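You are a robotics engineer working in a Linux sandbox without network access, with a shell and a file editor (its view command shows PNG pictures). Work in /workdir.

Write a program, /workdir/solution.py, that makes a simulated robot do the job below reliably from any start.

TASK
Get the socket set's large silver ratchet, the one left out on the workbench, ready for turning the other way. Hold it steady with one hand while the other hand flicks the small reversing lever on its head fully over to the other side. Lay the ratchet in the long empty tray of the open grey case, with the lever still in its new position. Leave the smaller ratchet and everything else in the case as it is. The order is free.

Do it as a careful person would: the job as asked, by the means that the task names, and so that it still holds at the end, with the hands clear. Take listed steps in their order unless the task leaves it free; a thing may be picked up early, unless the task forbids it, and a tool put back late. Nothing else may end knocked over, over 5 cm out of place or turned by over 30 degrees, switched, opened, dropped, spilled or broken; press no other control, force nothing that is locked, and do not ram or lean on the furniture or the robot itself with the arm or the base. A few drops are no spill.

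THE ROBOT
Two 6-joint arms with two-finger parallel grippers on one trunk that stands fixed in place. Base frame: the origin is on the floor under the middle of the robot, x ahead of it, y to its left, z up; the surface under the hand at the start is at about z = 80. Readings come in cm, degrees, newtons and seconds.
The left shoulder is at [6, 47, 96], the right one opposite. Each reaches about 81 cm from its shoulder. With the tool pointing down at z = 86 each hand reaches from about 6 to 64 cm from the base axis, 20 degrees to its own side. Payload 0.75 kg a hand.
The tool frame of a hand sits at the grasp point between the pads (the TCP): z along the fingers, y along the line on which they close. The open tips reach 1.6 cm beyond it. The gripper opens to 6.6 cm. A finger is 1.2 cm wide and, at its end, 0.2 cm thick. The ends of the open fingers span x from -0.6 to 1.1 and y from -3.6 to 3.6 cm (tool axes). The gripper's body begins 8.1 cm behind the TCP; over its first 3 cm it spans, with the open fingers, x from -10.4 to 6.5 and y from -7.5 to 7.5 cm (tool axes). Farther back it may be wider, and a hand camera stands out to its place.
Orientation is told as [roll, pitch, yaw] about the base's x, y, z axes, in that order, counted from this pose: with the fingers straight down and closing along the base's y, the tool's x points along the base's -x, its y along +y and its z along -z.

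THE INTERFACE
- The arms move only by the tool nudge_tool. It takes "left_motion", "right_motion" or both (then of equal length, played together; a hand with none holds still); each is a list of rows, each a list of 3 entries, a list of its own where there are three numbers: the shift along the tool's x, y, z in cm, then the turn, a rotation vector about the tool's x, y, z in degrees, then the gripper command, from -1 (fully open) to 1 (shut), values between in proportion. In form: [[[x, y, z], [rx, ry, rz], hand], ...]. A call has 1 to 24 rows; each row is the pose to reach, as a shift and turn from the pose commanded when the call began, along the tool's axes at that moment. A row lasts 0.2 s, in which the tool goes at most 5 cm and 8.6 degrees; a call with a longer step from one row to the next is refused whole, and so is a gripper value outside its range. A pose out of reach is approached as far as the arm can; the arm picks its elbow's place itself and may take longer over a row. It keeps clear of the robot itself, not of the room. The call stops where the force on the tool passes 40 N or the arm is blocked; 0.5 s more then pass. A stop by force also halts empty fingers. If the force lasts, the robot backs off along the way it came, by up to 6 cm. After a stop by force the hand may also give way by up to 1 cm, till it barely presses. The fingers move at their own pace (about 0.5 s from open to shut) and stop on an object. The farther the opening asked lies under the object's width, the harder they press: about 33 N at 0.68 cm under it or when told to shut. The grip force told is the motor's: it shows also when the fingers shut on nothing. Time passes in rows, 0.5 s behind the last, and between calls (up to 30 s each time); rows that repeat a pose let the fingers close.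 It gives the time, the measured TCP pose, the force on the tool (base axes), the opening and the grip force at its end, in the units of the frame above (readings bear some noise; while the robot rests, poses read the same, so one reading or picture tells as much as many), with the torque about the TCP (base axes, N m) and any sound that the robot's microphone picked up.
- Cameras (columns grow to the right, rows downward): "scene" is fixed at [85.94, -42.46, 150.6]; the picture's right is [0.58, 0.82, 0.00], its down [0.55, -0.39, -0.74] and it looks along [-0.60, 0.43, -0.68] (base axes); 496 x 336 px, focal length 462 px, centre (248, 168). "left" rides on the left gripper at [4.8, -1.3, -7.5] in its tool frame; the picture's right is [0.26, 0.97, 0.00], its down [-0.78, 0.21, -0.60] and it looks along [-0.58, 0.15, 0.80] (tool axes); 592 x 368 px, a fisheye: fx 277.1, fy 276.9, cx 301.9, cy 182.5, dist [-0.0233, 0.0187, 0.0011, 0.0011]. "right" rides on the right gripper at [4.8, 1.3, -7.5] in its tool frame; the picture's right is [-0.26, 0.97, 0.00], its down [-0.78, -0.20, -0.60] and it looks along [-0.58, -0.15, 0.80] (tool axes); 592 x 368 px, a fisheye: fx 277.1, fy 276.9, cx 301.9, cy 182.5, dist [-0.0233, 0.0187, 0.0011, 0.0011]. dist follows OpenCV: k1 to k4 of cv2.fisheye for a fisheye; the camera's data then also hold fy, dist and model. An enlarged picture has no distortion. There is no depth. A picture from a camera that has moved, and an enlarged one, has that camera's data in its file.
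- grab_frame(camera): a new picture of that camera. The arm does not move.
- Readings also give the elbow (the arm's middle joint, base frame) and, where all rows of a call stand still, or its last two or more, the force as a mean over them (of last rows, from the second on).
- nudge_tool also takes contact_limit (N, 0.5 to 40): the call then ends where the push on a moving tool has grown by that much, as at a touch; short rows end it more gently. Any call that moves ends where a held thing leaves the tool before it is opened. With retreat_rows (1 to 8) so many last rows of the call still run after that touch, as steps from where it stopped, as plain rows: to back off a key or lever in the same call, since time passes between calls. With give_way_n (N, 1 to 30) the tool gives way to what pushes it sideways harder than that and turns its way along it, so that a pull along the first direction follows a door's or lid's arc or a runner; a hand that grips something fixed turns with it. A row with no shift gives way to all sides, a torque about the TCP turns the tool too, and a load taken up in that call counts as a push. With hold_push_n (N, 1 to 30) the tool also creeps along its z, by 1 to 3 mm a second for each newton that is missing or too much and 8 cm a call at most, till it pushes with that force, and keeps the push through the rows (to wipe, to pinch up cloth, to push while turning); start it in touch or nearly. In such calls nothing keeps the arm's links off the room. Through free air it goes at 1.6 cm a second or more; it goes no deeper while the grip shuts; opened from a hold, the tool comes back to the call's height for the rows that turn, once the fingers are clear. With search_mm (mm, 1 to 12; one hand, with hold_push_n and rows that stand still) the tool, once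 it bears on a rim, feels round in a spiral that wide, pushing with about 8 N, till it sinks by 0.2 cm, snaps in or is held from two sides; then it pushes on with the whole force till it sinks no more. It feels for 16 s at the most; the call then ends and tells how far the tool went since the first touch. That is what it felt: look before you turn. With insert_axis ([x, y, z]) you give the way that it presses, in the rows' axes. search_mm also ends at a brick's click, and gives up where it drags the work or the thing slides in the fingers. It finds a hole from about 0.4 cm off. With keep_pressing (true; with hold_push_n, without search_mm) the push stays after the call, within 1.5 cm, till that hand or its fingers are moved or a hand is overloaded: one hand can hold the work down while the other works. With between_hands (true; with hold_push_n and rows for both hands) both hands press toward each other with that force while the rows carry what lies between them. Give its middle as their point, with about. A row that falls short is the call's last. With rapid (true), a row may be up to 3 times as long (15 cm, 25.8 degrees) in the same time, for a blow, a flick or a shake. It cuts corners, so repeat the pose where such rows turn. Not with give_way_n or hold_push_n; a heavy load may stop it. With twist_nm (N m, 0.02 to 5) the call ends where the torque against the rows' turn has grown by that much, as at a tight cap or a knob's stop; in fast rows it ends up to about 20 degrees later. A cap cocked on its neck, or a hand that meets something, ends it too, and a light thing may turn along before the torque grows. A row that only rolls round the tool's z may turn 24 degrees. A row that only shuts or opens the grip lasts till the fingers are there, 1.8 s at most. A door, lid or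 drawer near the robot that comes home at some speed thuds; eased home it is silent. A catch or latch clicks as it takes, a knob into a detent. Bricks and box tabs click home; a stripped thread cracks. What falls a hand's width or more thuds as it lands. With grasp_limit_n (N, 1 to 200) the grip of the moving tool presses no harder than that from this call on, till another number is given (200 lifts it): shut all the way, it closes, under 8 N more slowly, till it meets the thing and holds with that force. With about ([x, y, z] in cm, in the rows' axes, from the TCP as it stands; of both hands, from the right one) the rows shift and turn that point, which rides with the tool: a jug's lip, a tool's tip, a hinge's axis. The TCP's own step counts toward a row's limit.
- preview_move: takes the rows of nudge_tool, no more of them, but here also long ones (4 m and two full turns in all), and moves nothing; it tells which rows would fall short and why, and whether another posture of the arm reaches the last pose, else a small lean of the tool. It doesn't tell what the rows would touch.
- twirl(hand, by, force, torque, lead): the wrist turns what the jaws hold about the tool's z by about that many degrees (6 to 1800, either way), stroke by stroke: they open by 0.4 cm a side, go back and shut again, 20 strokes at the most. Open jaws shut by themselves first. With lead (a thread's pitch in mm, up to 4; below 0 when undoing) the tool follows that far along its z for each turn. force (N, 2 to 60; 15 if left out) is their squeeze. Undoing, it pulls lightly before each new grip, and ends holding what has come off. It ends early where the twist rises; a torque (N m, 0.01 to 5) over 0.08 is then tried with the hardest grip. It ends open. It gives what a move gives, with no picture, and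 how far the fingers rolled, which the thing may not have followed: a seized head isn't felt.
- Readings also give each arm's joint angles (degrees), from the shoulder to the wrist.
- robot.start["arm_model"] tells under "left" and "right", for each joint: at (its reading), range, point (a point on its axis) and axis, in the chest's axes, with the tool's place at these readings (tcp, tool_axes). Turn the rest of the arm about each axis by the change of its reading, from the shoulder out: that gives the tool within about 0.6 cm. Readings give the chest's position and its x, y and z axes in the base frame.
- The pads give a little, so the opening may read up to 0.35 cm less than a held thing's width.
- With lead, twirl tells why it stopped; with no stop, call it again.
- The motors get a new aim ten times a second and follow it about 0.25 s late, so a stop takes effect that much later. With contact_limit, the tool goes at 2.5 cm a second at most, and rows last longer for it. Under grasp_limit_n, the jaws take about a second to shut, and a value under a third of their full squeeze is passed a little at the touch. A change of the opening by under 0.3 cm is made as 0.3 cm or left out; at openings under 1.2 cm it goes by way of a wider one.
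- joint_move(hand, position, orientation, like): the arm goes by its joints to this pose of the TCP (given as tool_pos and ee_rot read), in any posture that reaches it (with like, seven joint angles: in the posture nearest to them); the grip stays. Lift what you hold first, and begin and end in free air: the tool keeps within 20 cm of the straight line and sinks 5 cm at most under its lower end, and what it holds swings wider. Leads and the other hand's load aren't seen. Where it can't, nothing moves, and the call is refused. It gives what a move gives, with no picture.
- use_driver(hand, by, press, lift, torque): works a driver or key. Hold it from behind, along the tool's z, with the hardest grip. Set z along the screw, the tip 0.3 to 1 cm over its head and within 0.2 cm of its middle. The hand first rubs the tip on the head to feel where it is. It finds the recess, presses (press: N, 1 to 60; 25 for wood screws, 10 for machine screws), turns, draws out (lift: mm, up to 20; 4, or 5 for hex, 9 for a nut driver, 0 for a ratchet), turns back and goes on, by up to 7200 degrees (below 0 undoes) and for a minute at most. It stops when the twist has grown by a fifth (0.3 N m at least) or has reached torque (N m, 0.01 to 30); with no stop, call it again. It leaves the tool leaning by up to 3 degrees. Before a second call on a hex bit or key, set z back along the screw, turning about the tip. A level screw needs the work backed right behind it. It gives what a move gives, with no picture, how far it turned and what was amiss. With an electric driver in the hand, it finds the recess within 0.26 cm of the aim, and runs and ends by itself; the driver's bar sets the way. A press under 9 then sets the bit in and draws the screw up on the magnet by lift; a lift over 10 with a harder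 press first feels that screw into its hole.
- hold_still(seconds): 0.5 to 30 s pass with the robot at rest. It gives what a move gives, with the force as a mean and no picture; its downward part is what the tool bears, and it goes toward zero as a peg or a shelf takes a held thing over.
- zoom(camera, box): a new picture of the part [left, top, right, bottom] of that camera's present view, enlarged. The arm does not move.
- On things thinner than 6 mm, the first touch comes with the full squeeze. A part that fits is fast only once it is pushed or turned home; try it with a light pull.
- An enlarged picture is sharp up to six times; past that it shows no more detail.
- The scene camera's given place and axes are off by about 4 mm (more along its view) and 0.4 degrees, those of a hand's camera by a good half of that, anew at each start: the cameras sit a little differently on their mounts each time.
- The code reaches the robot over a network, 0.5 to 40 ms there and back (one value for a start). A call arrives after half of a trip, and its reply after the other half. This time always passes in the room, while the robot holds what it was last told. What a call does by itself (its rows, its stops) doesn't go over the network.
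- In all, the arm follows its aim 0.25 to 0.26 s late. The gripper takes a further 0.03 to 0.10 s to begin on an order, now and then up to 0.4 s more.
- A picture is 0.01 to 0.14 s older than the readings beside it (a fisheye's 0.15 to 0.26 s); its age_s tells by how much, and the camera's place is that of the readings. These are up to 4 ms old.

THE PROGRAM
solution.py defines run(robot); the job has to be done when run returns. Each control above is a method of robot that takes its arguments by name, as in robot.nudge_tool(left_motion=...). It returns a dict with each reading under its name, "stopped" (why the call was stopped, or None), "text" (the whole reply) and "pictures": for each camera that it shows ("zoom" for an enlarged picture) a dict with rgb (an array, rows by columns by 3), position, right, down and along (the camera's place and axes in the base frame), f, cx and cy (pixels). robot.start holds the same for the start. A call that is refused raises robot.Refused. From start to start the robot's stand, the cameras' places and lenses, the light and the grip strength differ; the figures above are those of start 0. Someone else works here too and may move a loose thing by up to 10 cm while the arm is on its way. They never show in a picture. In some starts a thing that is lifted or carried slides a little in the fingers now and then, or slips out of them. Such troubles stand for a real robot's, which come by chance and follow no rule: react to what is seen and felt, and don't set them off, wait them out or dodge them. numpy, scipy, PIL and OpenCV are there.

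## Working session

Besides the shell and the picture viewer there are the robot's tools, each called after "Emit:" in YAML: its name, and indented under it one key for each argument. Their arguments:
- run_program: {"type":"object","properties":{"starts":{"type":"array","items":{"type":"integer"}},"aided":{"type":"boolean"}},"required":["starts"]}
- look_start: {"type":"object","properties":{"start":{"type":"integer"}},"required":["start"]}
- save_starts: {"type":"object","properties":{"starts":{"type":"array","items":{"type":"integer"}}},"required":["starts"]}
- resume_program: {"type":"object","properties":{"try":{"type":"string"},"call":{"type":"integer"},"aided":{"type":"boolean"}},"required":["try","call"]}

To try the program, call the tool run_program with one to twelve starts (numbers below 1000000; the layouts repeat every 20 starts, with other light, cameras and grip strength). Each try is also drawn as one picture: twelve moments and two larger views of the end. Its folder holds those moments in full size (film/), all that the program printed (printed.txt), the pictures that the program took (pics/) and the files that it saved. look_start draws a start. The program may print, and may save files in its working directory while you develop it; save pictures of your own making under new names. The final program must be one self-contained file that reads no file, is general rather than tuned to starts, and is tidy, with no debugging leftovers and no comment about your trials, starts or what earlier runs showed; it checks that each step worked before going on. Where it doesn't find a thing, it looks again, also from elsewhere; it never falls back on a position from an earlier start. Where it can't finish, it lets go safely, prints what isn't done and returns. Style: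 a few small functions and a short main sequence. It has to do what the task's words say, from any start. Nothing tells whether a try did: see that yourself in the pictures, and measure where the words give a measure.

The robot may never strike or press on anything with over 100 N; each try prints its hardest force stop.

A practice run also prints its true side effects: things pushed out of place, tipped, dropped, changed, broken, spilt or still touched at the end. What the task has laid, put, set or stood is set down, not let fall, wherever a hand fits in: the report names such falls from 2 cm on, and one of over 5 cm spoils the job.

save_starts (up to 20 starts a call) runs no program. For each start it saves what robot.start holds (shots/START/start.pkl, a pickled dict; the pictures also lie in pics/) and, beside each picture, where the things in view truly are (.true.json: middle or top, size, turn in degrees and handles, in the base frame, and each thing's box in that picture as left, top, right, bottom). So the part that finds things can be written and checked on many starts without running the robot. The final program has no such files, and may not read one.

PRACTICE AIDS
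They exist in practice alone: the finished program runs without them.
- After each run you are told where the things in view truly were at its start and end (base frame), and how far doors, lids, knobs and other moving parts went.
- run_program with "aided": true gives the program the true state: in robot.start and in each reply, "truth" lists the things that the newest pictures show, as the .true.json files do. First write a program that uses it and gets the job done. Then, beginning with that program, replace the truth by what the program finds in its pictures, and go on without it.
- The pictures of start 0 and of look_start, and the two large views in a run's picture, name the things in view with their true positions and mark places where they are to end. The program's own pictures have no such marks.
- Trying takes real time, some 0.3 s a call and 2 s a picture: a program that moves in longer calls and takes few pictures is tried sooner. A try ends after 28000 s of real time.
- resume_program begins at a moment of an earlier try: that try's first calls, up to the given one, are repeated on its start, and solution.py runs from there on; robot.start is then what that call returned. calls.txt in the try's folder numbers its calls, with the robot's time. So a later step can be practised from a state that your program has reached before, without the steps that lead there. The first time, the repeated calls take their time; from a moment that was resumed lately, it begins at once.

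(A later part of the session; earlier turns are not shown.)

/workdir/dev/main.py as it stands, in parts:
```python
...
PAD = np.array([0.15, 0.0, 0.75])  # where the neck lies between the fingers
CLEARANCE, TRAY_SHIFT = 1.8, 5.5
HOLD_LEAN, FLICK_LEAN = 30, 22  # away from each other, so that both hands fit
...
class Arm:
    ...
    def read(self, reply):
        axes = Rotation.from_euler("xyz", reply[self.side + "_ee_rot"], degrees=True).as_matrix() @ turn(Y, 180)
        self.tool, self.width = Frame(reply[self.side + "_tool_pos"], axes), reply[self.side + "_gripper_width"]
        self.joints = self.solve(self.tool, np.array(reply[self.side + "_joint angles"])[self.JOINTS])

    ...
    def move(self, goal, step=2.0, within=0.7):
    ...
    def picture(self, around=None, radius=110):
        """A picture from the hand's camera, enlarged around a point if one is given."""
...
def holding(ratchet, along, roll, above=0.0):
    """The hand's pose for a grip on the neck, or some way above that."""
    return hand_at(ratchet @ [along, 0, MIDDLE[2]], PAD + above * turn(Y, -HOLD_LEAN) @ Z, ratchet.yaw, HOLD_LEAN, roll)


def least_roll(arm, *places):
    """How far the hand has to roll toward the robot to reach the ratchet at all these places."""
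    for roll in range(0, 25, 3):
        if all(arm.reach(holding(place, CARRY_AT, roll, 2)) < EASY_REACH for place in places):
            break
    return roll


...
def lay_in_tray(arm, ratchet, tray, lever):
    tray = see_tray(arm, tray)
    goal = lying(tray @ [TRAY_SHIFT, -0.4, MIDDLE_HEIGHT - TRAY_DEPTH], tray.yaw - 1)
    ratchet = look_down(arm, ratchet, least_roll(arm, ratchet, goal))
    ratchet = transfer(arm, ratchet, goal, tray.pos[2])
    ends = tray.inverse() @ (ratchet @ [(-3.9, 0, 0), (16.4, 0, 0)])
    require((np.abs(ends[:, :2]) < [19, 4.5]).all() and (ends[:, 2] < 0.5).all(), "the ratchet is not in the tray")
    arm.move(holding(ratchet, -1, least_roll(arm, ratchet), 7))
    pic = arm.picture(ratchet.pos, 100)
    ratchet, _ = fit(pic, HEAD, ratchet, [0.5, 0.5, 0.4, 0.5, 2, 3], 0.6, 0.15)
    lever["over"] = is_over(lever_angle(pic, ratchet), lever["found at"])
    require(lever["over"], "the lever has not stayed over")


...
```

```bash
cd /workdir; grep -v "TRUE lever" runs/008_start2/notes.txt | cut -c1-170 | sed -n '1,200p' | awk 'NR<=12 || NR>=38'; cat runs/008_start*/printed.txt
```

```text
  2     left at [ 26.01  26.09 100.  ] miss [0.01 0.09 0.  ] lag [ 0.19 -0.3   0.03 -0.17  0.07  0.58] F [9.2, -8.4, 4.8] w 6.6
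  3     left fingers 6.6 6.6 0.0 [26.   26.11 99.98] [8.4, -8.4, 4.6]
  3 let_go None 
  4     right at [ 26.02 -25.98  99.95] miss [ 0.02  0.02 -0.05] lag [ 0.05 -0.82  0.44 -0.16 -0.34  0.66] F [10.2, 8.3, 3.3] w 6.6
  5     right fingers 6.6 6.6 0.0 [ 26.02 -26.    99.94] [9.3, 7.9, 2.8]
  5 let_go None 
  6 TRUE ratchet [39.5, -4.4, 81.3] -80.0 3 [80.0, 82.7]
  6 search 0.53 [63.1 -1.5 83.9] -90 
  6 spot_tray <[63.1 -1.5 83.9] yaw -90.0 n [0. 0.]>  
  6 search_ratchet <[38.59  0.56 82.36] yaw -76.0 n [ 0.01 -0.06]> 0.46 
  6 least_roll 0 
  7     right at [39.48 -3.01 95.94] miss [ 0.03 -0.12 -0.12] lag [ 0.17  0.46 -0.19  0.18 -0.15 -0.16] F [-15.7, -15.2, -3.3] w 6.6
 27 fit <[38.64  1.69 82.02] yaw -78.6 n [ 0.01 -0.06]> 0.99 
 27 grasp <[38.64  1.69 82.02] yaw -78.6 n [ 0.01 -0.06]> 
 28     left fingers 5.4 5.4 0.1 [ 25.94  26.2  100.  ] [1.0, -0.7, -5.3]
 29     left at [38.28  1.94 88.49] miss [-0.3  -0.05 -0.01] lag [-0.03  0.73 -0.46  0.27 -0.02 -0.18] F [-12.1, 15.3, -1.4] w 5.4
 30 fit <[38.71  2.15 82.12] yaw -80.0 n [ 0.01 -0.06]> 0.99 
 30 see_head  
 30 lever_angle -22 
 30 fit <[38.38  1.9  88.75] yaw -78.4 n [ 0.07 -0.36]> 1.00 
 30 see_fingertip [-0.19  2.61  1.38] 
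 31     left at [40.35  1.95 86.41] miss [-0.13 -0.04 -0.01] lag [-0.12  0.65 -0.29  0.23 -0.41 -0.35] F [-14.0, 14.8, 1.2] w 5.4
 32 fit <[38.58  2.1  82.2 ] yaw -80.0 n [ 0.01 -0.06]> 1.00 
 32 see_head  tip at [ 0.6  -0.91  2.91]
 33     left at [40.45  1.81 85.1 ] miss [ 0.1  -0.13  0.3 ] lag [-0.08  0.79  0.27  0.06 -0.43 -0.29] F [3.6, -4.1, 5.9] w 5.4
 34 fit <[38.5   2.02 82.23] yaw -80.0 n [ 0.01 -0.07]> 1.00 
 34 see_head  tip at [ 0.79 -0.73  1.57]
 35     left at [40.49  1.88 83.98] miss [0.23 0.02 0.05] lag [ 0.12  0.71  0.52  0.21 -0.39 -0.38] F [2.7, -2.9, 5.1] w 5.4
 36 fit <[38.47  1.99 82.25] yaw -80.0 n [ 0.01 -0.07]> 0.99 
 36 see_head  tip at [ 0.77 -0.63  0.43]
 37     left at [40.49  1.86 83.76] miss [ 0.   -0.02 -0.07] lag [ 0.1   0.63  0.51  0.24 -0.28 -0.5 ] F [4.3, -3.8, 5.9] w 5.4
 38     left at [40.47  1.84 83.67] miss [-0.02 -0.02  0.06] lag [ 0.03  0.71  0.49  0.39 -0.25 -0.68] F [3.3, -2.9, 6.5] w 5.4
 39     left at [40.5   1.8  83.66] miss [ 0.03 -0.04  0.14] lag [ 0.08  0.82  0.54  0.19 -0.28 -0.43] F [3.3, -1.6, 8.5] w 5.4
 40     left at [40.54  1.78 83.66] miss [ 0.04 -0.02  0.15] lag [ 0.1   0.93  0.62  0.18 -0.38 -0.53] F [4.2, -5.0, 10.4] w 5.4
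 41     left at [40.55  1.77 83.66] miss [ 0.01 -0.01  0.15] lag [ 0.12  1.08  0.63  0.12 -0.46 -0.5 ] F [4.4, -3.1, 10.6] w 5.4
 41 touch left True [40.55  1.77 83.66] lowest 83.35
 42 TRUE ratchet [39.8, -4.3, 81.4] -80.0 5 [79.9, 82.8]
 42 fit <[38.48  1.93 82.25] yaw -80.1 n [ 0.01 -0.07]> 0.99 
 42 see_head  tip at [ 0.87 -0.59  0.11]
 43     left fingers 4.6 4.62 0.3 [40.34  1.6  83.62] [0.0, -1.6, 8.7]
 44     left fingers 4.2 4.26 1.3 [40.24  1.55 83.62] [-0.6, -1.0, 8.4]
 45     left fingers 3.8 3.93 1.9 [40.15  1.51 83.61] [-1.0, -3.7, 10.2]
 46     left fingers 3.4 3.57 3.2 [40.08  1.44 83.59] [1.9, -7.2, 10.8]
 47 !! None [('heard', 'click')]
 47     left fingers 3.0 3.03 1.4 [40.38  1.61 83.62] [-2.9, -4.8, 8.7]
 49     left fingers 4.0 3.96 0.1 [40.45  1.65 83.62] [-5.0, 6.2, -0.3]
 50     left at [40.25  1.94 84.97] miss [-0.2   0.29 -1.65] lag [ 0.01 -1.83 -0.32  0.16  0.26 -0.14] F [-2.1, 1.8, -8.7] w 3.96
 51     left at [40.43  1.69 86.9 ] miss [-0.02  0.04  0.28] lag [-0.02 -1.55 -0.23  0.41 -0.14 -0.3 ] F [6.3, -6.9, -5.1] w 3.96
 52     left fingers 5.4 5.37 0.1 [40.41  1.69 86.95] [-5.7, 6.7, -1.7]
 53     left at [38.55  2.19 88.59] miss [ 0.1   0.04 -0.13] lag [ 0.18 -1.67  0.37 -0.14  0.37  0.47] F [14.4, -16.1, -2.9] w 5.37
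 54 TRUE ratchet [39.9, -4.4, 81.4] -81.0 5 [79.9, 82.8]
 54 fit <[38.86  2.12 82.17] yaw -81.0 n [ 0.01 -0.07]> 0.99 
 54 see_head  tip at [-0.13 -2.92  5.06]
 54 lever_angle 26 
 55     left at [38.4   2.21 91.86] miss [-0.15  0.02 -0.14] lag [ 0.14 -1.87 -0.1  -0.27 -0.15  0.32] F [-0.3, 2.2, -8.8] w 5.37
 56     left at [ 26.07  26.03 100.7 ] miss [0.07 0.03 0.7 ] lag [ 0.23 -0.29  0.02 -0.59  0.62  0.22] F [9.0, -8.4, 2.3] w 5.37
 57     right fingers 2.2 2.19 0.1 [39.91 -5.39 81.48] [5.8, 2.8, -0.9]
 58     right at [40.17 -7.63 84.37] miss [-0.12 -0.23 -0.55] lag [-0.1  -1.99  0.7  -0.11 -0.05 -0.03] F [12.2, 11.3, -7.1] w 2.19
 59     right fingers 3.5 3.48 0.0 [40.11 -7.7  84.42] [12.4, 10.4, -5.8]
 60     right at [40.33 -9.1  87.03] miss [-0.1   0.08  0.02] lag [-0.2  -1.64  0.25 -0.43  0.33  0.44] F [14.0, 11.7, -6.0] w 3.48
 61     right fingers 6.6 6.6 0.1 [40.31 -9.15 87.02] [-5.9, -3.9, -1.2]
 61 release None 
 61 reverse_lever <[38.86  2.12 82.17] yaw -81.0 n [ 0.01 -0.07]> 
 62     right at [59.17 -7.73 93.73] miss [ 0.07 -0.23 -0.17] lag [ 0.01 -0.02  0.15 -0.3  -0.3   0.22] F [-24.9, -14.7, -3.7] w 6.6
 63 TRUE ratchet [39.8, -4.4, 81.3] -81.0 3 [80.0, 82.7]
 63 search 0.35 [62.1 -0.3 83.9] -88.50 
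 63 fit <[62.01 -0.4  83.76] yaw -88.5 n [-0.  0.]> 0.94 
 63 see_tray <[62.01 -0.4  83.76] yaw -88.5 n [-0.  0.]> 
 63 least_roll 24 
 64     right at [33.84 -2.29 94.34] miss [ 0.28  0.01 -0.22] lag [ 0.26 -1.66  0.11 -0.37  0.23  0.42] F [11.3, 14.8, -2.8] w 6.6
 65 search_ratchet <[39.45  1.66 82.06] yaw -81.0 n [ 0.01 -0.06]> 0.61 
 65 fit <[39.31  1.47 81.98] yaw -79.5 n [ 0.01 -0.05]> 0.92 
 65 least_roll 24 
 66     right at [36.36 -4.51 90.43] miss [-0.14  0.2   0.67] lag [-0.15  0.65  0.3  -0.03 -0.23 -0.08] F [1.0, 2.2, 7.0] w 6.6
 67     right at [36.46 -4.79 89.63] miss [-0.04 -0.08 -0.13] lag [-0.17  0.65  0.03 -0.3   0.03  0.15] F [-5.1, -4.2, 3.0] w 6.6
 68 search_ratchet <[39.15  2.   82.01] yaw -82.5 n [ 0.01 -0.06]> 0.56 
 68 fit <[38.96  1.65 81.84] yaw -79.9 n [ 0.01 -0.05]> 0.95 
 69     right at [37.82 -4.4  84.89] miss [-0.29 -0.24 -0.2 ] lag [-0.1   0.79 -0.33  0.12 -0.68  0.09] F [-9.4, -10.9, 3.7] w 6.6
 70 search_ratchet <[39.21  1.52 81.91] yaw -79.9 n [ 0.01 -0.06]> 0.50 
 70 fit <[38.97  1.84 81.98] yaw -79.4 n [ 0.01 -0.05]> 0.97 
 71     right fingers 3.0 3.0 0.1 [37.91 -4.38 84.96] [-6.5, -6.2, 4.8]
 72     right at [39.4  -3.78 82.19] miss [-0.01 -0.04 -0.17] lag [-0.06  0.64 -0.35 -0.25 -0.44  0.39] F [-9.5, -9.2, 4.2] w 3.0
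 73     right fingers 2.0 1.98 0.0 [39.45 -3.76 82.17] [-6.3, -7.2, 5.2]
 74     right at [39.47 -3.73 82.17] miss [0.02 0.03 0.15] lag [-0.05  0.7  -0.17  0.27 -0.54 -0.55] F [-6.1, -6.3, 7.4] w 1.98
 75     right at [39.47 -3.73 81.97] miss [ 0.    0.   -0.05] lag [-0.05  0.64 -0.18  0.08 -0.49 -0.35] F [-5.5, -6.3, 6.2] w 1.98
 76     right at [39.48 -3.7  81.82] miss [0.01 0.03 0.  ] lag [-0.07  0.59 -0.05  0.52 -0.58 -0.89] F [-6.6, -6.4, 6.6] w 1.98
 77     right at [39.53 -3.65 81.79] miss [0.05 0.05 0.12] lag [-0.02  0.67 -0.04 -0.23 -0.55  0.04] F [-4.7, -4.0, 6.5] w 1.98
 78     right at [39.57 -3.64 81.8 ] miss [0.04 0.01 0.16] lag [-0.01  0.85 -0.05 -0.01 -0.53 -0.28] F [-7.1, -8.4, 10.1] w 2.01
 79     right at [39.61 -3.61 81.8 ] miss [0.04 0.03 0.15] lag [ 0.03  0.98  0.06  0.27 -0.73 -0.6 ] F [-6.8, -8.3, 9.7] w 2.01
 79 touch right True [39.61 -3.61 81.8 ] lowest 80.64
 80     right fingers 0 1.14 23.0 [39.62 -3.57 81.7 ] [-8.6, -7.6, 9.4]
 82 TRUE ratchet [40.1, -4.4, 81.4] -81.0 4 [79.9, 82.9]
 82 search_ratchet <[39.22  2.19 82.01] yaw -79.4 n [ 0.01 -0.06]> 0.37 
 82 fit <[39.17  2.28 81.95] yaw -79.2 n [ 0.01 -0.06]> 0.97 
 82 grasp <[39.17  2.28 81.95] yaw -79.2 n [ 0.01 -0.06]> 
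 83     right at [37.39 -3.67 86.82] miss [ 0.04  0.05 -0.64] lag [ 0.07 -2.22  0.34  0.67 -0.03 -0.64] F [12.2, 13.7, -12.2] w 1.14
 84     right at [37.14 -3.75 87.33] miss [-0.21 -0.03 -0.13] lag [-0.22 -2.19  0.05  0.73  0.06 -0.78] F [8.7, 11.3, -10.1] w 1.14
 85 TRUE ratchet [37.5, -4.4, 87.0] -80.0 5 [85.5, 88.5]
 85 search_ratchet <[36.72  1.82 87.51] yaw -78.7 n [ 0.01 -0.06]> 0.43 
 85 fit <[36.58  2.   87.44] yaw -78.1 n [ 0.01 -0.06]> 1.00 
 86     right at [59.13 -5.25 86.54] miss [-0.2  -0.02 -0.91] lag [-0.18 -0.3  -0.18 -0.16 -0.3   0.21] F [-24.5, -15.3, -1.9] w 1.14
 87     right at [59.38 -5.39 86.74] miss [ 0.05 -0.16 -0.71] lag [-0.02 -2.58  0.31 -0.12 -0.82  0.21] F [11.9, 9.0, -5.8] w 1.14
 88     right at [59.43 -5.28 86.84] miss [ 0.1  -0.05 -0.61] lag [ 0.15 -3.39  0.85 -0.14 -0.97  0.11] F [25.8, 16.9, -7.0] w 1.14
 89     right at [59.36 -5.28 87.39] miss [ 0.03 -0.05 -0.06] lag [ 0.16 -3.41  0.77  0.05 -0.86 -0.1 ] F [28.7, 19.4, -7.5] w 1.14
 90 TRUE ratchet [59.6, -5.9, 87.2] -90.0 5 [85.6, 88.7]
 90 search_ratchet <[59.99  0.48 87.45] yaw -88.7 n [ 0.   -0.06]> 0.34 
 90 fit <[59.93  0.56 87.4 ] yaw -88.5 n [ 0.   -0.06]> 0.94 
 91     right at [61.03 -5.14 83.36] miss [-0.08  0.08 -0.11] lag [-0.12 -0.36 -0.16 -0.21 -0.26  0.07] F [-26.7, -15.9, 0.1] w 1.14
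 92     right at [61.22 -5.25 83.23] miss [ 0.19 -0.11  0.02] lag [-0.02 -0.52  0.37  0.2  -1.   -0.2 ] F [-14.9, -10.7, 1.2] w 1.14
 93     right at [61.25 -5.27 82.87] miss [ 0.03 -0.02 -0.21] lag [-0.01 -0.66  0.46  0.25 -0.9  -0.36] F [-23.3, -16.0, 1.7] w 1.14
 94     right at [61.3  -5.22 82.81] miss [0.05 0.05 0.09] lag [-0.03 -0.5   0.52  0.24 -0.74 -0.43] F [-23.7, -15.1, 0.6] w 1.14
 95     right at [61.29 -5.21 82.76] miss [-0.01  0.01  0.1 ] lag [-0.03 -0.48  0.7   0.28 -1.03 -0.51] F [-17.9, -10.8, 1.0] w 1.14
 96     right at [61.3  -5.21 82.6 ] miss [ 0.01  0.   -0.01] lag [-0.   -0.59  0.93  0.27 -1.25 -0.51] F [-12.2, -7.5, 2.4] w 1.14
 97     right at [61.34 -5.17 82.58] miss [0.04 0.04 0.13] lag [-0.   -0.45  0.95  0.18 -1.16 -0.43] F [-2.7, -2.7, 3.4] w 1.14
 98     right at [61.27 -5.18 82.33] miss [-0.07 -0.01 -0.1 ] lag [-0.02 -0.45  0.81  0.15 -1.17 -0.27] F [-11.8, -6.2, 2.8] w 1.14
 99     right at [61.28 -5.17 82.33] miss [0.01 0.01 0.15] lag [-0.03 -0.36  0.93  0.24 -1.37 -0.39] F [-18.6, -13.0, 3.3] w 1.14
100     right at [61.35 -5.11 82.36] miss [0.07 0.06 0.18] lag [-0.   -0.34  1.14  0.05 -1.38 -0.29] F [-15.4, -10.4, 3.8] w 1.14
101     right at [61.37 -5.1  82.35] miss [0.02 0.01 0.14] lag [-0.02 -0.22  1.14  0.15 -1.4  -0.4 ] F [-22.9, -14.8, 5.3] w 1.14
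102     right at [61.47 -5.03 82.32] miss [0.1  0.07 0.12] lag [ 0.   -0.28  1.36 -0.03 -1.25 -0.31] F [-2.8, -2.2, 5.4] w 1.14
102 touch right True [61.47 -5.03 82.32] lowest 81.35
104     right fingers 2.2 2.22 0.0 [61.62 -5.05 82.68] [3.5, 1.9, -1.0]
105     right at [60.2  -6.89 85.16] miss [ 0.01  0.2  -0.65] lag [-0.13 -2.87  1.33 -0.35 -0.88 -0.13] F [25.5, 16.3, -4.4] w 2.22
106     right fingers 3.5 3.54 0.0 [60.23 -6.94 85.27] [24.2, 15.5, -5.0]
107     right at [59.22 -8.56 87.59] miss [ 0.04 -0.07 -0.02] lag [-0.02 -2.77  1.26 -0.36 -0.94  0.04] F [23.3, 14.2, -4.7] w 3.54
108     right fingers 6.6 6.6 0.0 [59.25 -8.62 87.58] [23.0, 13.1, -4.2]
108 release None 
109     right at [55.96 -3.32 95.94] miss [ 0.16 -0.06  0.48] lag [ 0.16 -2.12 -0.38 -0.36  0.32  0.18] F [-1.3, -0.9, -9.1] w 6.6
110 TRUE ratchet [61.8, -5.8, 82.1] -90.0 3 [80.7, 83.5]
110 search_ratchet <[62.42  0.35 83.02] yaw -89.5 n [ 0.   -0.06]> 0.59 
110 fit <[62.26  0.23 82.95] yaw -88.1 n [ 0.   -0.06]> 0.97 
110 transfer <[62.26  0.23 82.95] yaw -88.1 n [ 0.   -0.06]> 
110 least_roll 24 
111     right at [59.35  0.64 89.86] miss [ 0.19 -0.02  0.64] lag [ 0.29 -0.57  0.77 -0.27 -0.47 -0.12] F [5.7, 3.9, 4.1] w 6.6
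112 fit <[62.09  0.18 82.78] yaw -89.0 n [ 0.   -0.06]> 1.00 
112 lever_angle 22 
113     right at [59.29  0.74 90.88] miss [-0.06  0.1  -1.12] lag [ 0.23 -3.13  1.54 -0.44 -0.85  0.03] F [31.7, 23.6, -0.4] w 6.6
114 !! stopped in row 2 (right hand): the force on the tool passed its limit at 40 N (the readings are from after the stop); the commanded pose is now the measured one []
114     right at [59.2   0.72 91.33] miss [33.2  26.72 -8.67] lag [0. 0. 0. 0. 0. 0.] F [-24.4, -18.5, -2.2] w 6.6
115     right at [ 25.81 -26.33 100.09] miss [-0.19 -0.33  0.09] lag [ 0.04 -0.07 -0.37 -0.06  1.07  0.47] F [10.0, 9.1, 0.4] w 6.6
116     right fingers 6.6 6.6 0.0 [ 25.79 -26.35 100.07] [9.8, 8.2, 0.7]
116 let_go None 
```

View /workdir/runs/008_start2/film.png

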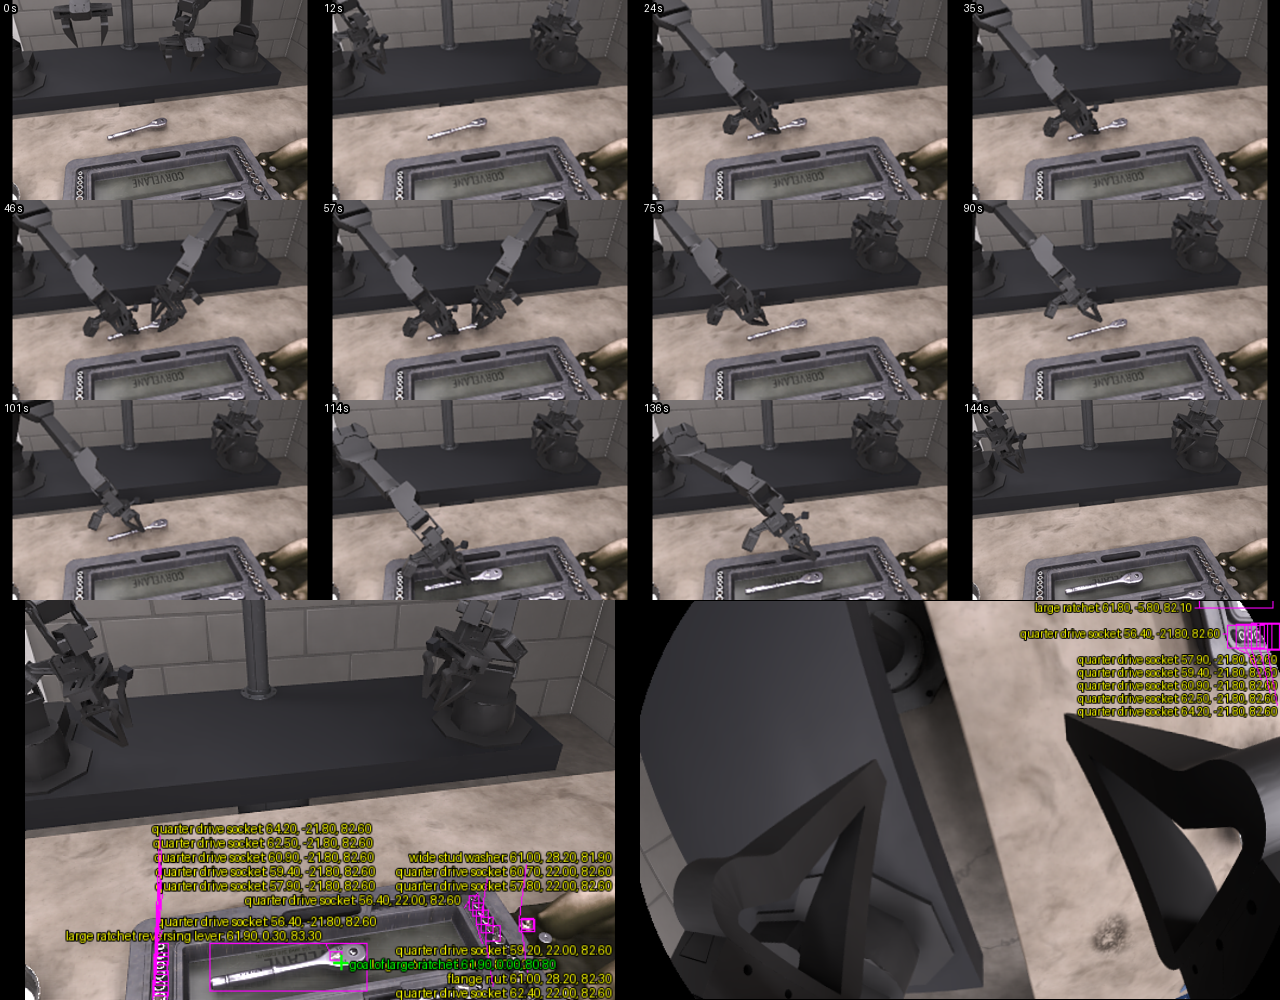

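```bash
cd /workdir/dev; python - <<'E'
s=open('main.py').read()
s=s.replace("""    arm.move(holding(ratchet, -1, least_roll(arm, ratchet), 7))
    pic = arm.picture(ratchet.pos, 100)
""","""    pic = arm.picture(ratchet.pos, 60)
""")
s=s.replace("CLEARANCE, TRAY_SHIFT = 1.8, 5.5","CLEARANCE, TRAY_SHIFT = 2.0, 5.5")
open('main.py','w').write(s)
E
cat main.py dbg.py > ../solution.py
```

```text
(no output)
```

Emit:
run_program:
  starts: [0,3,4,5,6,7,8,9]
  aided: true

```text
start 0: the program ran to its end; ended at 151 s after 116 calls; force stops 1, the hardest at 40 N; side effects: big ratchet is still touched; picture: runs/009_start0/film.png
truly, at the start (base frame, cm): large ratchet middle [34.5, -14.4, 81.3], turned -80.0 degrees; large ratchet reversing lever middle [33.3, -8.5, 82.5], turned to -24.0 degrees (shut -24.0, open 24.0); case parts tray top [56.9, -10.0, 80.8], turned -90.0 degrees; large ratchet release button middle [33.0, -6.2, 82.6], slid to -0.0 (shut 0.0, open 0.2); quarter drive socket middle [51.4, -31.8, 82.6], turned -21.0 degrees; quarter drive socket middle [51.4, 12.0, 82.6], turned 98.0 degrees; quarter drive socket middle [52.9, -31.8, 82.6], turned -173.0 degrees; quarter drive socket middle [52.8, 12.0, 82.6], turned -9.0 degrees; quarter drive socket middle [54.4, -31.8, 82.6], turned 159.0 degrees; quarter drive socket middle [54.2, 12.0, 82.6], turned 36.0 degrees; quarter drive socket middle [55.9, -31.8, 82.6], turned -12.0 degrees; quarter drive socket middle [55.7, 12.0, 82.6], turned -105.0 degrees; quarter drive socket middle [57.5, -31.8, 82.6], turned 81.0 degrees; quarter drive socket middle [57.4, 12.0, 82.6], turned 90.0 degrees; quarter drive socket middle [59.2, -31.8, 82.6], turned 153.0 degrees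; flange nut middle [56.0, 18.2, 82.3], turned -90.0 degrees
truly, at the end (base frame, cm): large ratchet middle [34.6, -13.8, 81.3], turned -80.0 degrees; large ratchet reversing lever middle [33.5, -7.9, 82.5], turned to -24.0 degrees (shut -24.0, open 24.0); case parts tray top [56.9, -10.0, 80.8], turned -90.0 degrees; large ratchet release button middle [33.2, -5.6, 82.6], slid to -0.0 (shut 0.0, open 0.2); quarter drive socket middle [51.4, 12.0, 82.6], turned 98.0 degrees; quarter drive socket middle [52.8, 12.0, 82.6], turned -9.0 degrees; quarter drive socket middle [54.2, 12.0, 82.6], turned 36.0 degrees; quarter drive socket middle [59.2, -31.8, 82.6], turned 153.0 degrees; quarter drive socket middle [55.7, 12.0, 82.6], turned -105.0 degrees; socket set case middle [62.7, -10.0, 81.9], turned -90.0 degrees; quarter drive socket middle [61.0, -31.8, 82.6], turned 87.0 degrees; quarter drive socket middle [57.4, 12.0, 82.6], turned 90.0 degrees; quarter drive socket middle [62.9, -31.8, 82.6], turned -115.0 degrees; quarter drive socket middle [59.1, 12.0, 82.6], turned 88.0 degrees; nylon pouch middle [68.3, -20.6, 82.8]; small ratchet middle [65.2, 0.2, 83.0], turned -90.0 degrees
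truly, parts that move: large ratchet reversing lever turns from -24 (shut) to 24 (open) degrees: -24 at the start, -24 to -24 on the way, -24 at the end; large ratchet release button slides from 0 (shut) to 2 (open) mm: -0 at the start, -0 to -0 on the way, -0 at the end
Starting over: the ratchet's head cannot be made out
Starting over: the ratchet's head cannot be made out
Starting over: the ratchet's head cannot be made out

start 3: the program ran to its end; ended at 210 s after 166 calls; force stops 0; side effects: none; picture: runs/009_start3/film.png
truly, at the start (base frame, cm): large ratchet middle [34.5, -9.4, 81.3], turned -80.0 degrees; large ratchet reversing lever middle [33.3, -3.5, 82.5], turned to -24.0 degrees (shut -24.0, open 24.0); case parts tray top [56.9, -5.0, 80.8], turned -90.0 degrees; large ratchet release button middle [33.0, -1.2, 82.6], slid to -0.0 (shut 0.0, open 0.2); quarter drive socket middle [51.4, 17.0, 82.6], turned 98.0 degrees; quarter drive socket middle [52.8, 17.0, 82.6], turned -9.0 degrees; quarter drive socket middle [54.2, 17.0, 82.6], turned 36.0 degrees; quarter drive socket middle [55.7, 17.0, 82.6], turned -105.0 degrees; quarter drive socket middle [57.4, 17.0, 82.6], turned 90.0 degrees; flange nut middle [56.0, 23.2, 82.3], turned -90.0 degrees; wide stud washer middle [56.0, 23.2, 81.9], turned -90.0 degrees; quarter drive socket middle [59.1, 17.0, 82.6], turned 88.0 degrees; quarter drive socket middle [61.0, 17.0, 82.6], turned 89.0 degrees; quarter drive socket middle [62.9, 17.0, 82.6], turned -42.0 degrees; quarter drive socket middle [51.4, -26.8, 82.6], turned -21.0 degrees; small ratchet middle [65.2, 5.2, 83.0], turned -90.0 degrees
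truly, at the end (base frame, cm): large ratchet middle [34.8, -10.3, 81.5], turned -79.0 degrees; large ratchet reversing lever middle [33.9, -4.3, 82.6], turned to 24.0 degrees (shut -24.0, open 24.0); case parts tray top [56.9, -5.0, 80.8], turned -90.0 degrees; large ratchet release button middle [33.3, -2.0, 82.8], slid to -0.0 (shut 0.0, open 0.2); quarter drive socket middle [51.4, -26.8, 82.6], turned -21.0 degrees; quarter drive socket middle [52.9, -26.8, 82.6], turned -173.0 degrees; quarter drive socket middle [54.4, -26.8, 82.6], turned 159.0 degrees; quarter drive socket middle [55.9, -26.8, 82.6], turned -12.0 degrees; quarter drive socket middle [57.5, -26.8, 82.6], turned 81.0 degrees; quarter drive socket middle [51.4, 17.0, 82.6], turned 98.0 degrees; socket set case middle [62.7, -5.0, 81.9], turned -90.0 degrees; quarter drive socket middle [52.8, 17.0, 82.6], turned -9.0 degrees; quarter drive socket middle [59.2, -26.8, 82.6], turned 153.0 degrees; quarter drive socket middle [54.2, 17.0, 82.6], turned 36.0 degrees; quarter drive socket middle [61.0, -26.8, 82.6], turned 87.0 degrees; quarter drive socket middle [55.7, 17.0, 82.6], turned -105.0 degrees
truly, parts that move: large ratchet reversing lever turns from -24 (shut) to 24 (open) degrees: -24 at the start, -24 to 24 on the way, 24 at the end; large ratchet release button slides from 0 (shut) to 2 (open) mm: -0 at the start, -0 to -0 on the way, -0 at the end
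Starting over: the lever cannot be made out
Starting over: the ratchet's head cannot be made out
Starting over: the ratchet is not in the hand

start 4: the program ran to its end; ended at 151 s after 113 calls; force stops 0; side effects: big ratchet is still touched; picture: runs/009_start4/film.png
truly, at the start (base frame, cm): large ratchet middle [39.5, -9.4, 81.3], turned -80.0 degrees; large ratchet reversing lever middle [38.3, -3.5, 82.5], turned to -24.0 degrees (shut -24.0, open 24.0); case parts tray top [61.9, -5.0, 80.8], turned -90.0 degrees; large ratchet release button middle [38.0, -1.2, 82.6], slid to -0.0 (shut 0.0, open 0.2); quarter drive socket middle [56.4, -26.8, 82.6], turned -21.0 degrees; quarter drive socket middle [57.9, -26.8, 82.6], turned -173.0 degrees; quarter drive socket middle [59.4, -26.8, 82.6], turned 159.0 degrees; quarter drive socket middle [60.9, -26.8, 82.6], turned -12.0 degrees; quarter drive socket middle [62.5, -26.8, 82.6], turned 81.0 degrees; quarter drive socket middle [64.2, -26.8, 82.6], turned 153.0 degrees; quarter drive socket middle [66.0, -26.8, 82.6], turned 87.0 degrees; quarter drive socket middle [56.4, 17.0, 82.6], turned 98.0 degrees; quarter drive socket middle [57.8, 17.0, 82.6], turned -9.0 degrees; quarter drive socket middle [67.9, -26.8, 82.6], turned -115.0 degrees; quarter drive socket middle [59.2, 17.0, 82.6], turned 36.0 degrees; quarter drive socket middle [70.0, -26.8, 82.6], turned 6.0 degrees
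truly, at the end (base frame, cm): large ratchet middle [39.2, -9.2, 81.4], turned -83.0 degrees; large ratchet reversing lever middle [38.3, -3.2, 82.5], turned to -24.0 degrees (shut -24.0, open 24.0); case parts tray top [61.9, -5.0, 80.8], turned -90.0 degrees; large ratchet release button middle [38.1, -0.8, 82.6], slid to -0.0 (shut 0.0, open 0.2); quarter drive socket middle [56.4, -26.8, 82.6], turned -21.0 degrees; quarter drive socket middle [57.9, -26.8, 82.6], turned -173.0 degrees; quarter drive socket middle [59.4, -26.8, 82.6], turned 159.0 degrees; quarter drive socket middle [60.9, -26.8, 82.6], turned -12.0 degrees; quarter drive socket middle [56.4, 17.0, 82.6], turned 98.0 degrees; quarter drive socket middle [57.8, 17.0, 82.6], turned -9.0 degrees; quarter drive socket middle [62.5, -26.8, 82.6], turned 81.0 degrees; bench parts drawer middle [41.7, 17.2, 67.6], slid to 0.0 (shut 0.0, open 33.0); quarter drive socket middle [59.2, 17.0, 82.6], turned 36.0 degrees; quarter drive socket middle [64.2, -26.8, 82.6], turned 153.0 degrees; quarter drive socket middle [60.7, 17.0, 82.6], turned -105.0 degrees; socket set case middle [67.7, -5.0, 81.9], turned -90.0 degrees
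truly, parts that move: large ratchet reversing lever turns from -24 (shut) to 24 (open) degrees: -24 at the start, -24 to -24 on the way, -24 at the end; large ratchet release button slides from 0 (shut) to 2 (open) mm: -0 at the start, -0 to -0 on the way, -0 at the end; bench parts drawer slides from 0 (shut) to 330 (open) mm: 0 at the start, 0 to 0 on the way, 0 at the end
Starting over: the ratchet's head cannot be made out
Starting over: the ratchet's head cannot be made out
Starting over: the ratchet's head cannot be made out

start 5: the program ran to its end; ended at 142 s after 107 calls; force stops 0; side effects: big ratchet is still touched; picture: runs/009_start5/film.png
truly, at the start (base frame, cm): large ratchet middle [34.5, -14.4, 81.3], turned -80.0 degrees; large ratchet reversing lever middle [33.3, -8.5, 82.5], turned to -24.0 degrees (shut -24.0, open 24.0); case parts tray top [56.9, -10.0, 80.8], turned -90.0 degrees; large ratchet release button middle [33.0, -6.1, 82.6], slid to -0.0 (shut 0.0, open 0.2); quarter drive socket middle [51.4, 12.0, 82.6], turned 98.0 degrees; quarter drive socket middle [52.8, 12.0, 82.6], turned -9.0 degrees; quarter drive socket middle [54.2, 12.0, 82.6], turned 36.0 degrees; quarter drive socket middle [55.7, 12.0, 82.6], turned -105.0 degrees; quarter drive socket middle [57.3, 12.0, 82.6], turned 90.0 degrees; quarter drive socket middle [59.1, 12.0, 82.6], turned 88.0 degrees; flange nut middle [56.0, 18.2, 82.3], turned -90.0 degrees; quarter drive socket middle [61.0, 12.0, 82.6], turned 89.0 degrees; quarter drive socket middle [62.9, 12.0, 82.6], turned -42.0 degrees; small ratchet middle [65.2, 0.2, 83.0], turned -90.0 degrees; quarter drive socket middle [65.1, 11.8, 82.6], turned 150.0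 degrees; socket set case middle [62.7, -10.0, 81.9], turned -90.0 degrees
truly, at the end (base frame, cm): large ratchet middle [34.7, -13.7, 81.3], turned -82.0 degrees; large ratchet reversing lever middle [33.7, -7.8, 82.5], turned to -24.0 degrees (shut -24.0, open 24.0); case parts tray top [56.9, -10.0, 80.8], turned -90.0 degrees; large ratchet release button middle [33.5, -5.4, 82.6], slid to -0.0 (shut 0.0, open 0.2); quarter drive socket middle [51.4, -31.8, 82.6], turned -21.0 degrees; quarter drive socket middle [52.9, -31.8, 82.6], turned -173.0 degrees; quarter drive socket middle [51.4, 12.0, 82.6], turned 98.0 degrees; quarter drive socket middle [54.4, -31.8, 82.6], turned 159.0 degrees; quarter drive socket middle [52.8, 12.0, 82.6], turned -9.0 degrees; quarter drive socket middle [55.9, -31.8, 82.6], turned -12.0 degrees; quarter drive socket middle [54.2, 12.0, 82.6], turned 36.0 degrees; quarter drive socket middle [57.5, -31.8, 82.6], turned 81.0 degrees; quarter drive socket middle [55.7, 12.0, 82.6], turned -105.0 degrees; quarter drive socket middle [59.2, -31.8, 82.6], turned 153.0 degrees; quarter drive socket middle [57.3, 12.0, 82.6], turned 90.0 degrees; socket set case middle [62.7, -10.0, 81.9], turned -90.0 degrees
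truly, parts that move: large ratchet reversing lever turns from -24 (shut) to 24 (open) degrees: -24 at the start, -24 to -24 on the way, -24 at the end; large ratchet release button slides from 0 (shut) to 2 (open) mm: -0 at the start, -0 to -0 on the way, -0 at the end
Starting over: the ratchet's head cannot be made out
Starting over: the ratchet's head cannot be made out
Starting over: the ratchet's head cannot be made out

start 6: the program ran to its end; ended at 202 s after 172 calls; force stops 0; side effects: none; picture: runs/009_start6/film.png
truly, at the start (base frame, cm): large ratchet middle [44.5, -19.4, 81.3], turned -80.0 degrees; large ratchet reversing lever middle [43.3, -13.5, 82.5], turned to -24.0 degrees (shut -24.0, open 24.0); case parts tray top [66.9, -15.0, 80.8], turned -90.0 degrees; large ratchet release button middle [43.0, -11.2, 82.6], slid to -0.0 (shut 0.0, open 0.2); quarter drive socket middle [61.4, 7.0, 82.6], turned 98.0 degrees; quarter drive socket middle [62.8, 7.0, 82.6], turned -9.0 degrees; quarter drive socket middle [64.2, 7.0, 82.6], turned 36.0 degrees; bench parts drawer middle [46.7, 7.2, 67.6], slid to 0.0 (shut 0.0, open 33.0); quarter drive socket middle [65.7, 7.0, 82.6], turned -105.0 degrees; quarter drive socket middle [67.4, 7.0, 82.6], turned 90.0 degrees; flange nut middle [66.0, 13.2, 82.3], turned -90.0 degrees; wide stud washer middle [66.0, 13.2, 81.9], turned -90.0 degrees; quarter drive socket middle [69.1, 7.0, 82.6], turned 88.0 degrees; quarter drive socket middle [71.0, 7.0, 82.6], turned 89.0 degrees; quarter drive socket middle [72.9, 7.0, 82.6], turned -42.0 degrees; quarter drive socket middle [61.4, -36.8, 82.6], turned -21.0 degrees
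truly, at the end (base frame, cm): large ratchet middle [66.9, -21.1, 82.1], turned -91.0 degrees; large ratchet reversing lever middle [67.2, -15.1, 83.3], turned to 24.0 degrees (shut -24.0, open 24.0); case parts tray top [66.9, -15.0, 80.8], turned -90.0 degrees; quarter drive socket middle [61.4, -36.8, 82.6], turned -21.0 degrees; quarter drive socket middle [62.9, -36.8, 82.6], turned -173.0 degrees; quarter drive socket middle [64.4, -36.8, 82.6], turned 159.0 degrees; bench parts drawer middle [46.7, 7.2, 67.6], slid to 0.0 (shut 0.0, open 33.0); quarter drive socket middle [61.4, 7.0, 82.6], turned 98.0 degrees; quarter drive socket middle [65.9, -36.8, 82.6], turned -12.0 degrees
truly, parts that move: large ratchet reversing lever turns from -24 (shut) to 24 (open) degrees: -24 at the start, -24 to 24 on the way, 24 at the end; large ratchet release button slides from 0 (shut) to 2 (open) mm: -0 at the start, -0 to -0 on the way, -0 at the end; bench parts drawer slides from 0 (shut) to 330 (open) mm: 0 at the start, 0 to 0 on the way, 0 at the end; small ratchet release button slides from 0 (shut) to 2 (open) mm: -0 at the start, -0 to -0 on the way, -0 at the end; small ratchet reversing lever turns from -24 (shut) to 24 (open) degrees: -24 at the start, -24 to -24 on the way, -24 at the end

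start 7: the program ran to its end; ended at 144 s after 110 calls; force stops 0; side effects: big ratchet is still touched; picture: runs/009_start7/film.png
truly, at the start (base frame, cm): large ratchet middle [39.5, -4.4, 81.3], turned -80.0 degrees; large ratchet reversing lever middle [38.3, 1.5, 82.5], turned to -24.0 degrees (shut -24.0, open 24.0); case parts tray top [61.9, 0.0, 80.8], turned -90.0 degrees; large ratchet release button middle [38.0, 3.8, 82.6], slid to -0.0 (shut 0.0, open 0.2); quarter drive socket middle [56.4, -21.8, 82.6], turned -21.0 degrees; quarter drive socket middle [57.9, -21.8, 82.6], turned -173.0 degrees; quarter drive socket middle [56.4, 22.0, 82.6], turned 98.0 degrees; quarter drive socket middle [57.8, 22.0, 82.6], turned -9.0 degrees; quarter drive socket middle [59.4, -21.8, 82.6], turned 159.0 degrees; quarter drive socket middle [59.2, 22.0, 82.6], turned 36.0 degrees; quarter drive socket middle [60.9, -21.8, 82.6], turned -12.0 degrees; quarter drive socket middle [60.7, 22.0, 82.6], turned -105.0 degrees; quarter drive socket middle [62.5, -21.8, 82.6], turned 81.0 degrees; quarter drive socket middle [62.4, 22.0, 82.6], turned 90.0 degrees; quarter drive socket middle [64.2, -21.8, 82.6], turned 153.0 degrees; flange nut middle [61.0, 28.2, 82.3], turned -90.0 degrees
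truly, at the end (base frame, cm): large ratchet middle [38.9, -3.9, 81.4], turned -79.0 degrees; large ratchet reversing lever middle [37.7, 2.0, 82.5], turned to -24.0 degrees (shut -24.0, open 24.0); case parts tray top [61.9, 0.0, 80.8], turned -90.0 degrees; large ratchet release button middle [37.4, 4.4, 82.6], slid to -0.0 (shut 0.0, open 0.2); quarter drive socket middle [56.4, -21.8, 82.6], turned -21.0 degrees; quarter drive socket middle [57.9, -21.8, 82.6], turned -173.0 degrees; quarter drive socket middle [56.4, 22.0, 82.6], turned 98.0 degrees; quarter drive socket middle [59.4, -21.8, 82.6], turned 159.0 degrees; quarter drive socket middle [57.8, 22.0, 82.6], turned -9.0 degrees; quarter drive socket middle [60.9, -21.8, 82.6], turned -12.0 degrees; quarter drive socket middle [59.2, 22.0, 82.6], turned 36.0 degrees; quarter drive socket middle [62.5, -21.8, 82.6], turned 81.0 degrees; quarter drive socket middle [60.7, 22.0, 82.6], turned -105.0 degrees; quarter drive socket middle [64.2, -21.8, 82.6], turned 153.0 degrees; quarter drive socket middle [62.4, 22.0, 82.6], turned 90.0 degrees; socket set case middle [67.7, 0.0, 81.9], turned -90.0 degrees
truly, parts that move: large ratchet reversing lever turns from -24 (shut) to 24 (open) degrees: -24 at the start, -24 to -24 on the way, -24 at the end; large ratchet release button slides from 0 (shut) to 2 (open) mm: -0 at the start, -0 to -0 on the way, -0 at the end
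Starting over: the ratchet's head cannot be made out
Starting over: the ratchet's head cannot be made out
Starting over: the ratchet's head cannot be made out

start 8: the program ran to its end; ended at 131 s after 101 calls; force stops 0; side effects: big ratchet is still touched; picture: runs/009_start8/film.png
truly, at the start (base frame, cm): large ratchet middle [34.5, -9.4, 81.3], turned -80.0 degrees; large ratchet reversing lever middle [33.3, -3.5, 82.5], turned to -24.0 degrees (shut -24.0, open 24.0); case parts tray top [56.9, -5.0, 80.8], turned -90.0 degrees; large ratchet release button middle [33.0, -1.2, 82.6], slid to -0.0 (shut 0.0, open 0.2); quarter drive socket middle [51.4, 17.0, 82.6], turned 98.0 degrees; quarter drive socket middle [52.8, 17.0, 82.6], turned -9.0 degrees; quarter drive socket middle [54.2, 17.0, 82.6], turned 36.0 degrees; quarter drive socket middle [55.7, 17.0, 82.6], turned -105.0 degrees; quarter drive socket middle [57.4, 17.0, 82.6], turned 90.0 degrees; quarter drive socket middle [59.1, 17.0, 82.6], turned 88.0 degrees; flange nut middle [56.0, 23.2, 82.3], turned -90.0 degrees; quarter drive socket middle [61.0, 17.0, 82.6], turned 89.0 degrees; quarter drive socket middle [51.4, -26.8, 82.6], turned -21.0 degrees; quarter drive socket middle [52.9, -26.8, 82.6], turned -173.0 degrees; quarter drive socket middle [62.9, 17.0, 82.6], turned -42.0 degrees; small ratchet middle [65.2, 5.2, 83.0], turned -90.0 degrees
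truly, at the end (base frame, cm): large ratchet middle [34.0, -8.9, 81.4], turned -80.0 degrees; large ratchet reversing lever middle [32.9, -2.9, 82.5], turned to -24.0 degrees (shut -24.0, open 24.0); case parts tray top [56.9, -5.0, 80.8], turned -90.0 degrees; large ratchet release button middle [32.6, -0.6, 82.6], slid to -0.0 (shut 0.0, open 0.2); quarter drive socket middle [51.4, -26.8, 82.6], turned -21.0 degrees; quarter drive socket middle [52.9, -26.8, 82.6], turned -173.0 degrees; quarter drive socket middle [54.4, -26.8, 82.6], turned 159.0 degrees; quarter drive socket middle [51.4, 17.0, 82.6], turned 98.0 degrees; quarter drive socket middle [52.8, 17.0, 82.6], turned -9.0 degrees; quarter drive socket middle [55.9, -26.8, 82.6], turned -12.0 degrees; quarter drive socket middle [54.2, 17.0, 82.6], turned 36.0 degrees; quarter drive socket middle [57.5, -26.8, 82.6], turned 81.0 degrees; quarter drive socket middle [55.7, 17.0, 82.6], turned -105.0 degrees; quarter drive socket middle [59.2, -26.8, 82.6], turned 153.0 degrees; socket set case middle [62.7, -5.0, 81.9], turned -90.0 degrees; quarter drive socket middle [57.4, 17.0, 82.6], turned 90.0 degrees
truly, parts that move: large ratchet reversing lever turns from -24 (shut) to 24 (open) degrees: -24 at the start, -24 to -24 on the way, -24 at the end; large ratchet release button slides from 0 (shut) to 2 (open) mm: -0 at the start, -0 to -0 on the way, -0 at the end
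Starting over: the ratchet's head cannot be made out
Starting over: the ratchet's head cannot be made out
Starting over: the ratchet's head cannot be made out

start 9: the program ran to its end; ended at 252 s after 212 calls; force stops 0; side effects: big ratchet is still touched; picture: runs/009_start9/film.png
truly, at the start (base frame, cm): large ratchet middle [39.5, -9.4, 81.3], turned -80.0 degrees; large ratchet reversing lever middle [38.3, -3.5, 82.5], turned to -24.0 degrees (shut -24.0, open 24.0); case parts tray top [61.9, -5.0, 80.8], turned -90.0 degrees; large ratchet release button middle [38.0, -1.2, 82.6], slid to -0.0 (shut 0.0, open 0.2); quarter drive socket middle [56.4, -26.8, 82.6], turned -21.0 degrees; quarter drive socket middle [57.9, -26.8, 82.6], turned -173.0 degrees; quarter drive socket middle [59.4, -26.8, 82.6], turned 159.0 degrees; quarter drive socket middle [60.9, -26.8, 82.6], turned -12.0 degrees; quarter drive socket middle [62.5, -26.8, 82.6], turned 81.0 degrees; quarter drive socket middle [64.2, -26.8, 82.6], turned 153.0 degrees; quarter drive socket middle [66.0, -26.8, 82.6], turned 87.0 degrees; quarter drive socket middle [67.9, -26.8, 82.6], turned -115.0 degrees; quarter drive socket middle [70.0, -26.8, 82.6], turned 6.0 degrees; steel parts dish middle [62.0, -48.0, 82.1], turned -90.0 degrees; quarter drive socket middle [56.4, 17.0, 82.6], turned 98.0 degrees; quarter drive socket middle [57.8, 17.0, 82.6], turned -9.0 degrees
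truly, at the end (base frame, cm): large ratchet middle [41.4, -9.7, 81.2], turned -87.0 degrees; large ratchet reversing lever middle [41.7, -3.7, 82.1], turned to -24.0 degrees (shut -24.0, open 24.0); case parts tray top [61.9, -5.0, 80.8], turned -90.0 degrees; large ratchet release button middle [41.6, -1.3, 82.1], slid to -0.0 (shut 0.0, open 0.2); quarter drive socket middle [56.4, -26.8, 82.6], turned -21.0 degrees; quarter drive socket middle [57.9, -26.8, 82.6], turned -173.0 degrees; quarter drive socket middle [59.4, -26.8, 82.6], turned 159.0 degrees; quarter drive socket middle [60.9, -26.8, 82.6], turned -12.0 degrees; quarter drive socket middle [56.4, 17.0, 82.6], turned 98.0 degrees; quarter drive socket middle [57.8, 17.0, 82.6], turned -9.0 degrees; quarter drive socket middle [59.2, 17.0, 82.6], turned 36.0 degrees; socket set case middle [67.7, -5.0, 81.9], turned -90.0 degrees; bench parts drawer middle [41.7, 17.2, 67.6], slid to 0.0 (shut 0.0, open 33.0); quarter drive socket middle [60.7, 17.0, 82.6], turned -105.0 degrees; quarter drive socket middle [62.4, 17.0, 82.6], turned 90.0 degrees; quarter drive socket middle [67.9, -26.8, 82.6], turned -115.0 degrees
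truly, parts that move: large ratchet reversing lever turns from -24 (shut) to 24 (open) degrees: -24 at the start, -24 to -24 on the way, -24 at the end; large ratchet release button slides from 0 (shut) to 2 (open) mm: -0 at the start, -0 to -0 on the way, -0 at the end; bench parts drawer slides from 0 (shut) to 330 (open) mm: 0 at the start, 0 to 0 on the way, 0 at the end; small ratchet reversing lever turns from -24 (shut) to 24 (open) degrees: -24 at the start, -24 to -24 on the way, -24 at the end
Starting over: the lever cannot be made out
Starting over: the lever did not go over
Starting over: the ratchet's head cannot be made out
```

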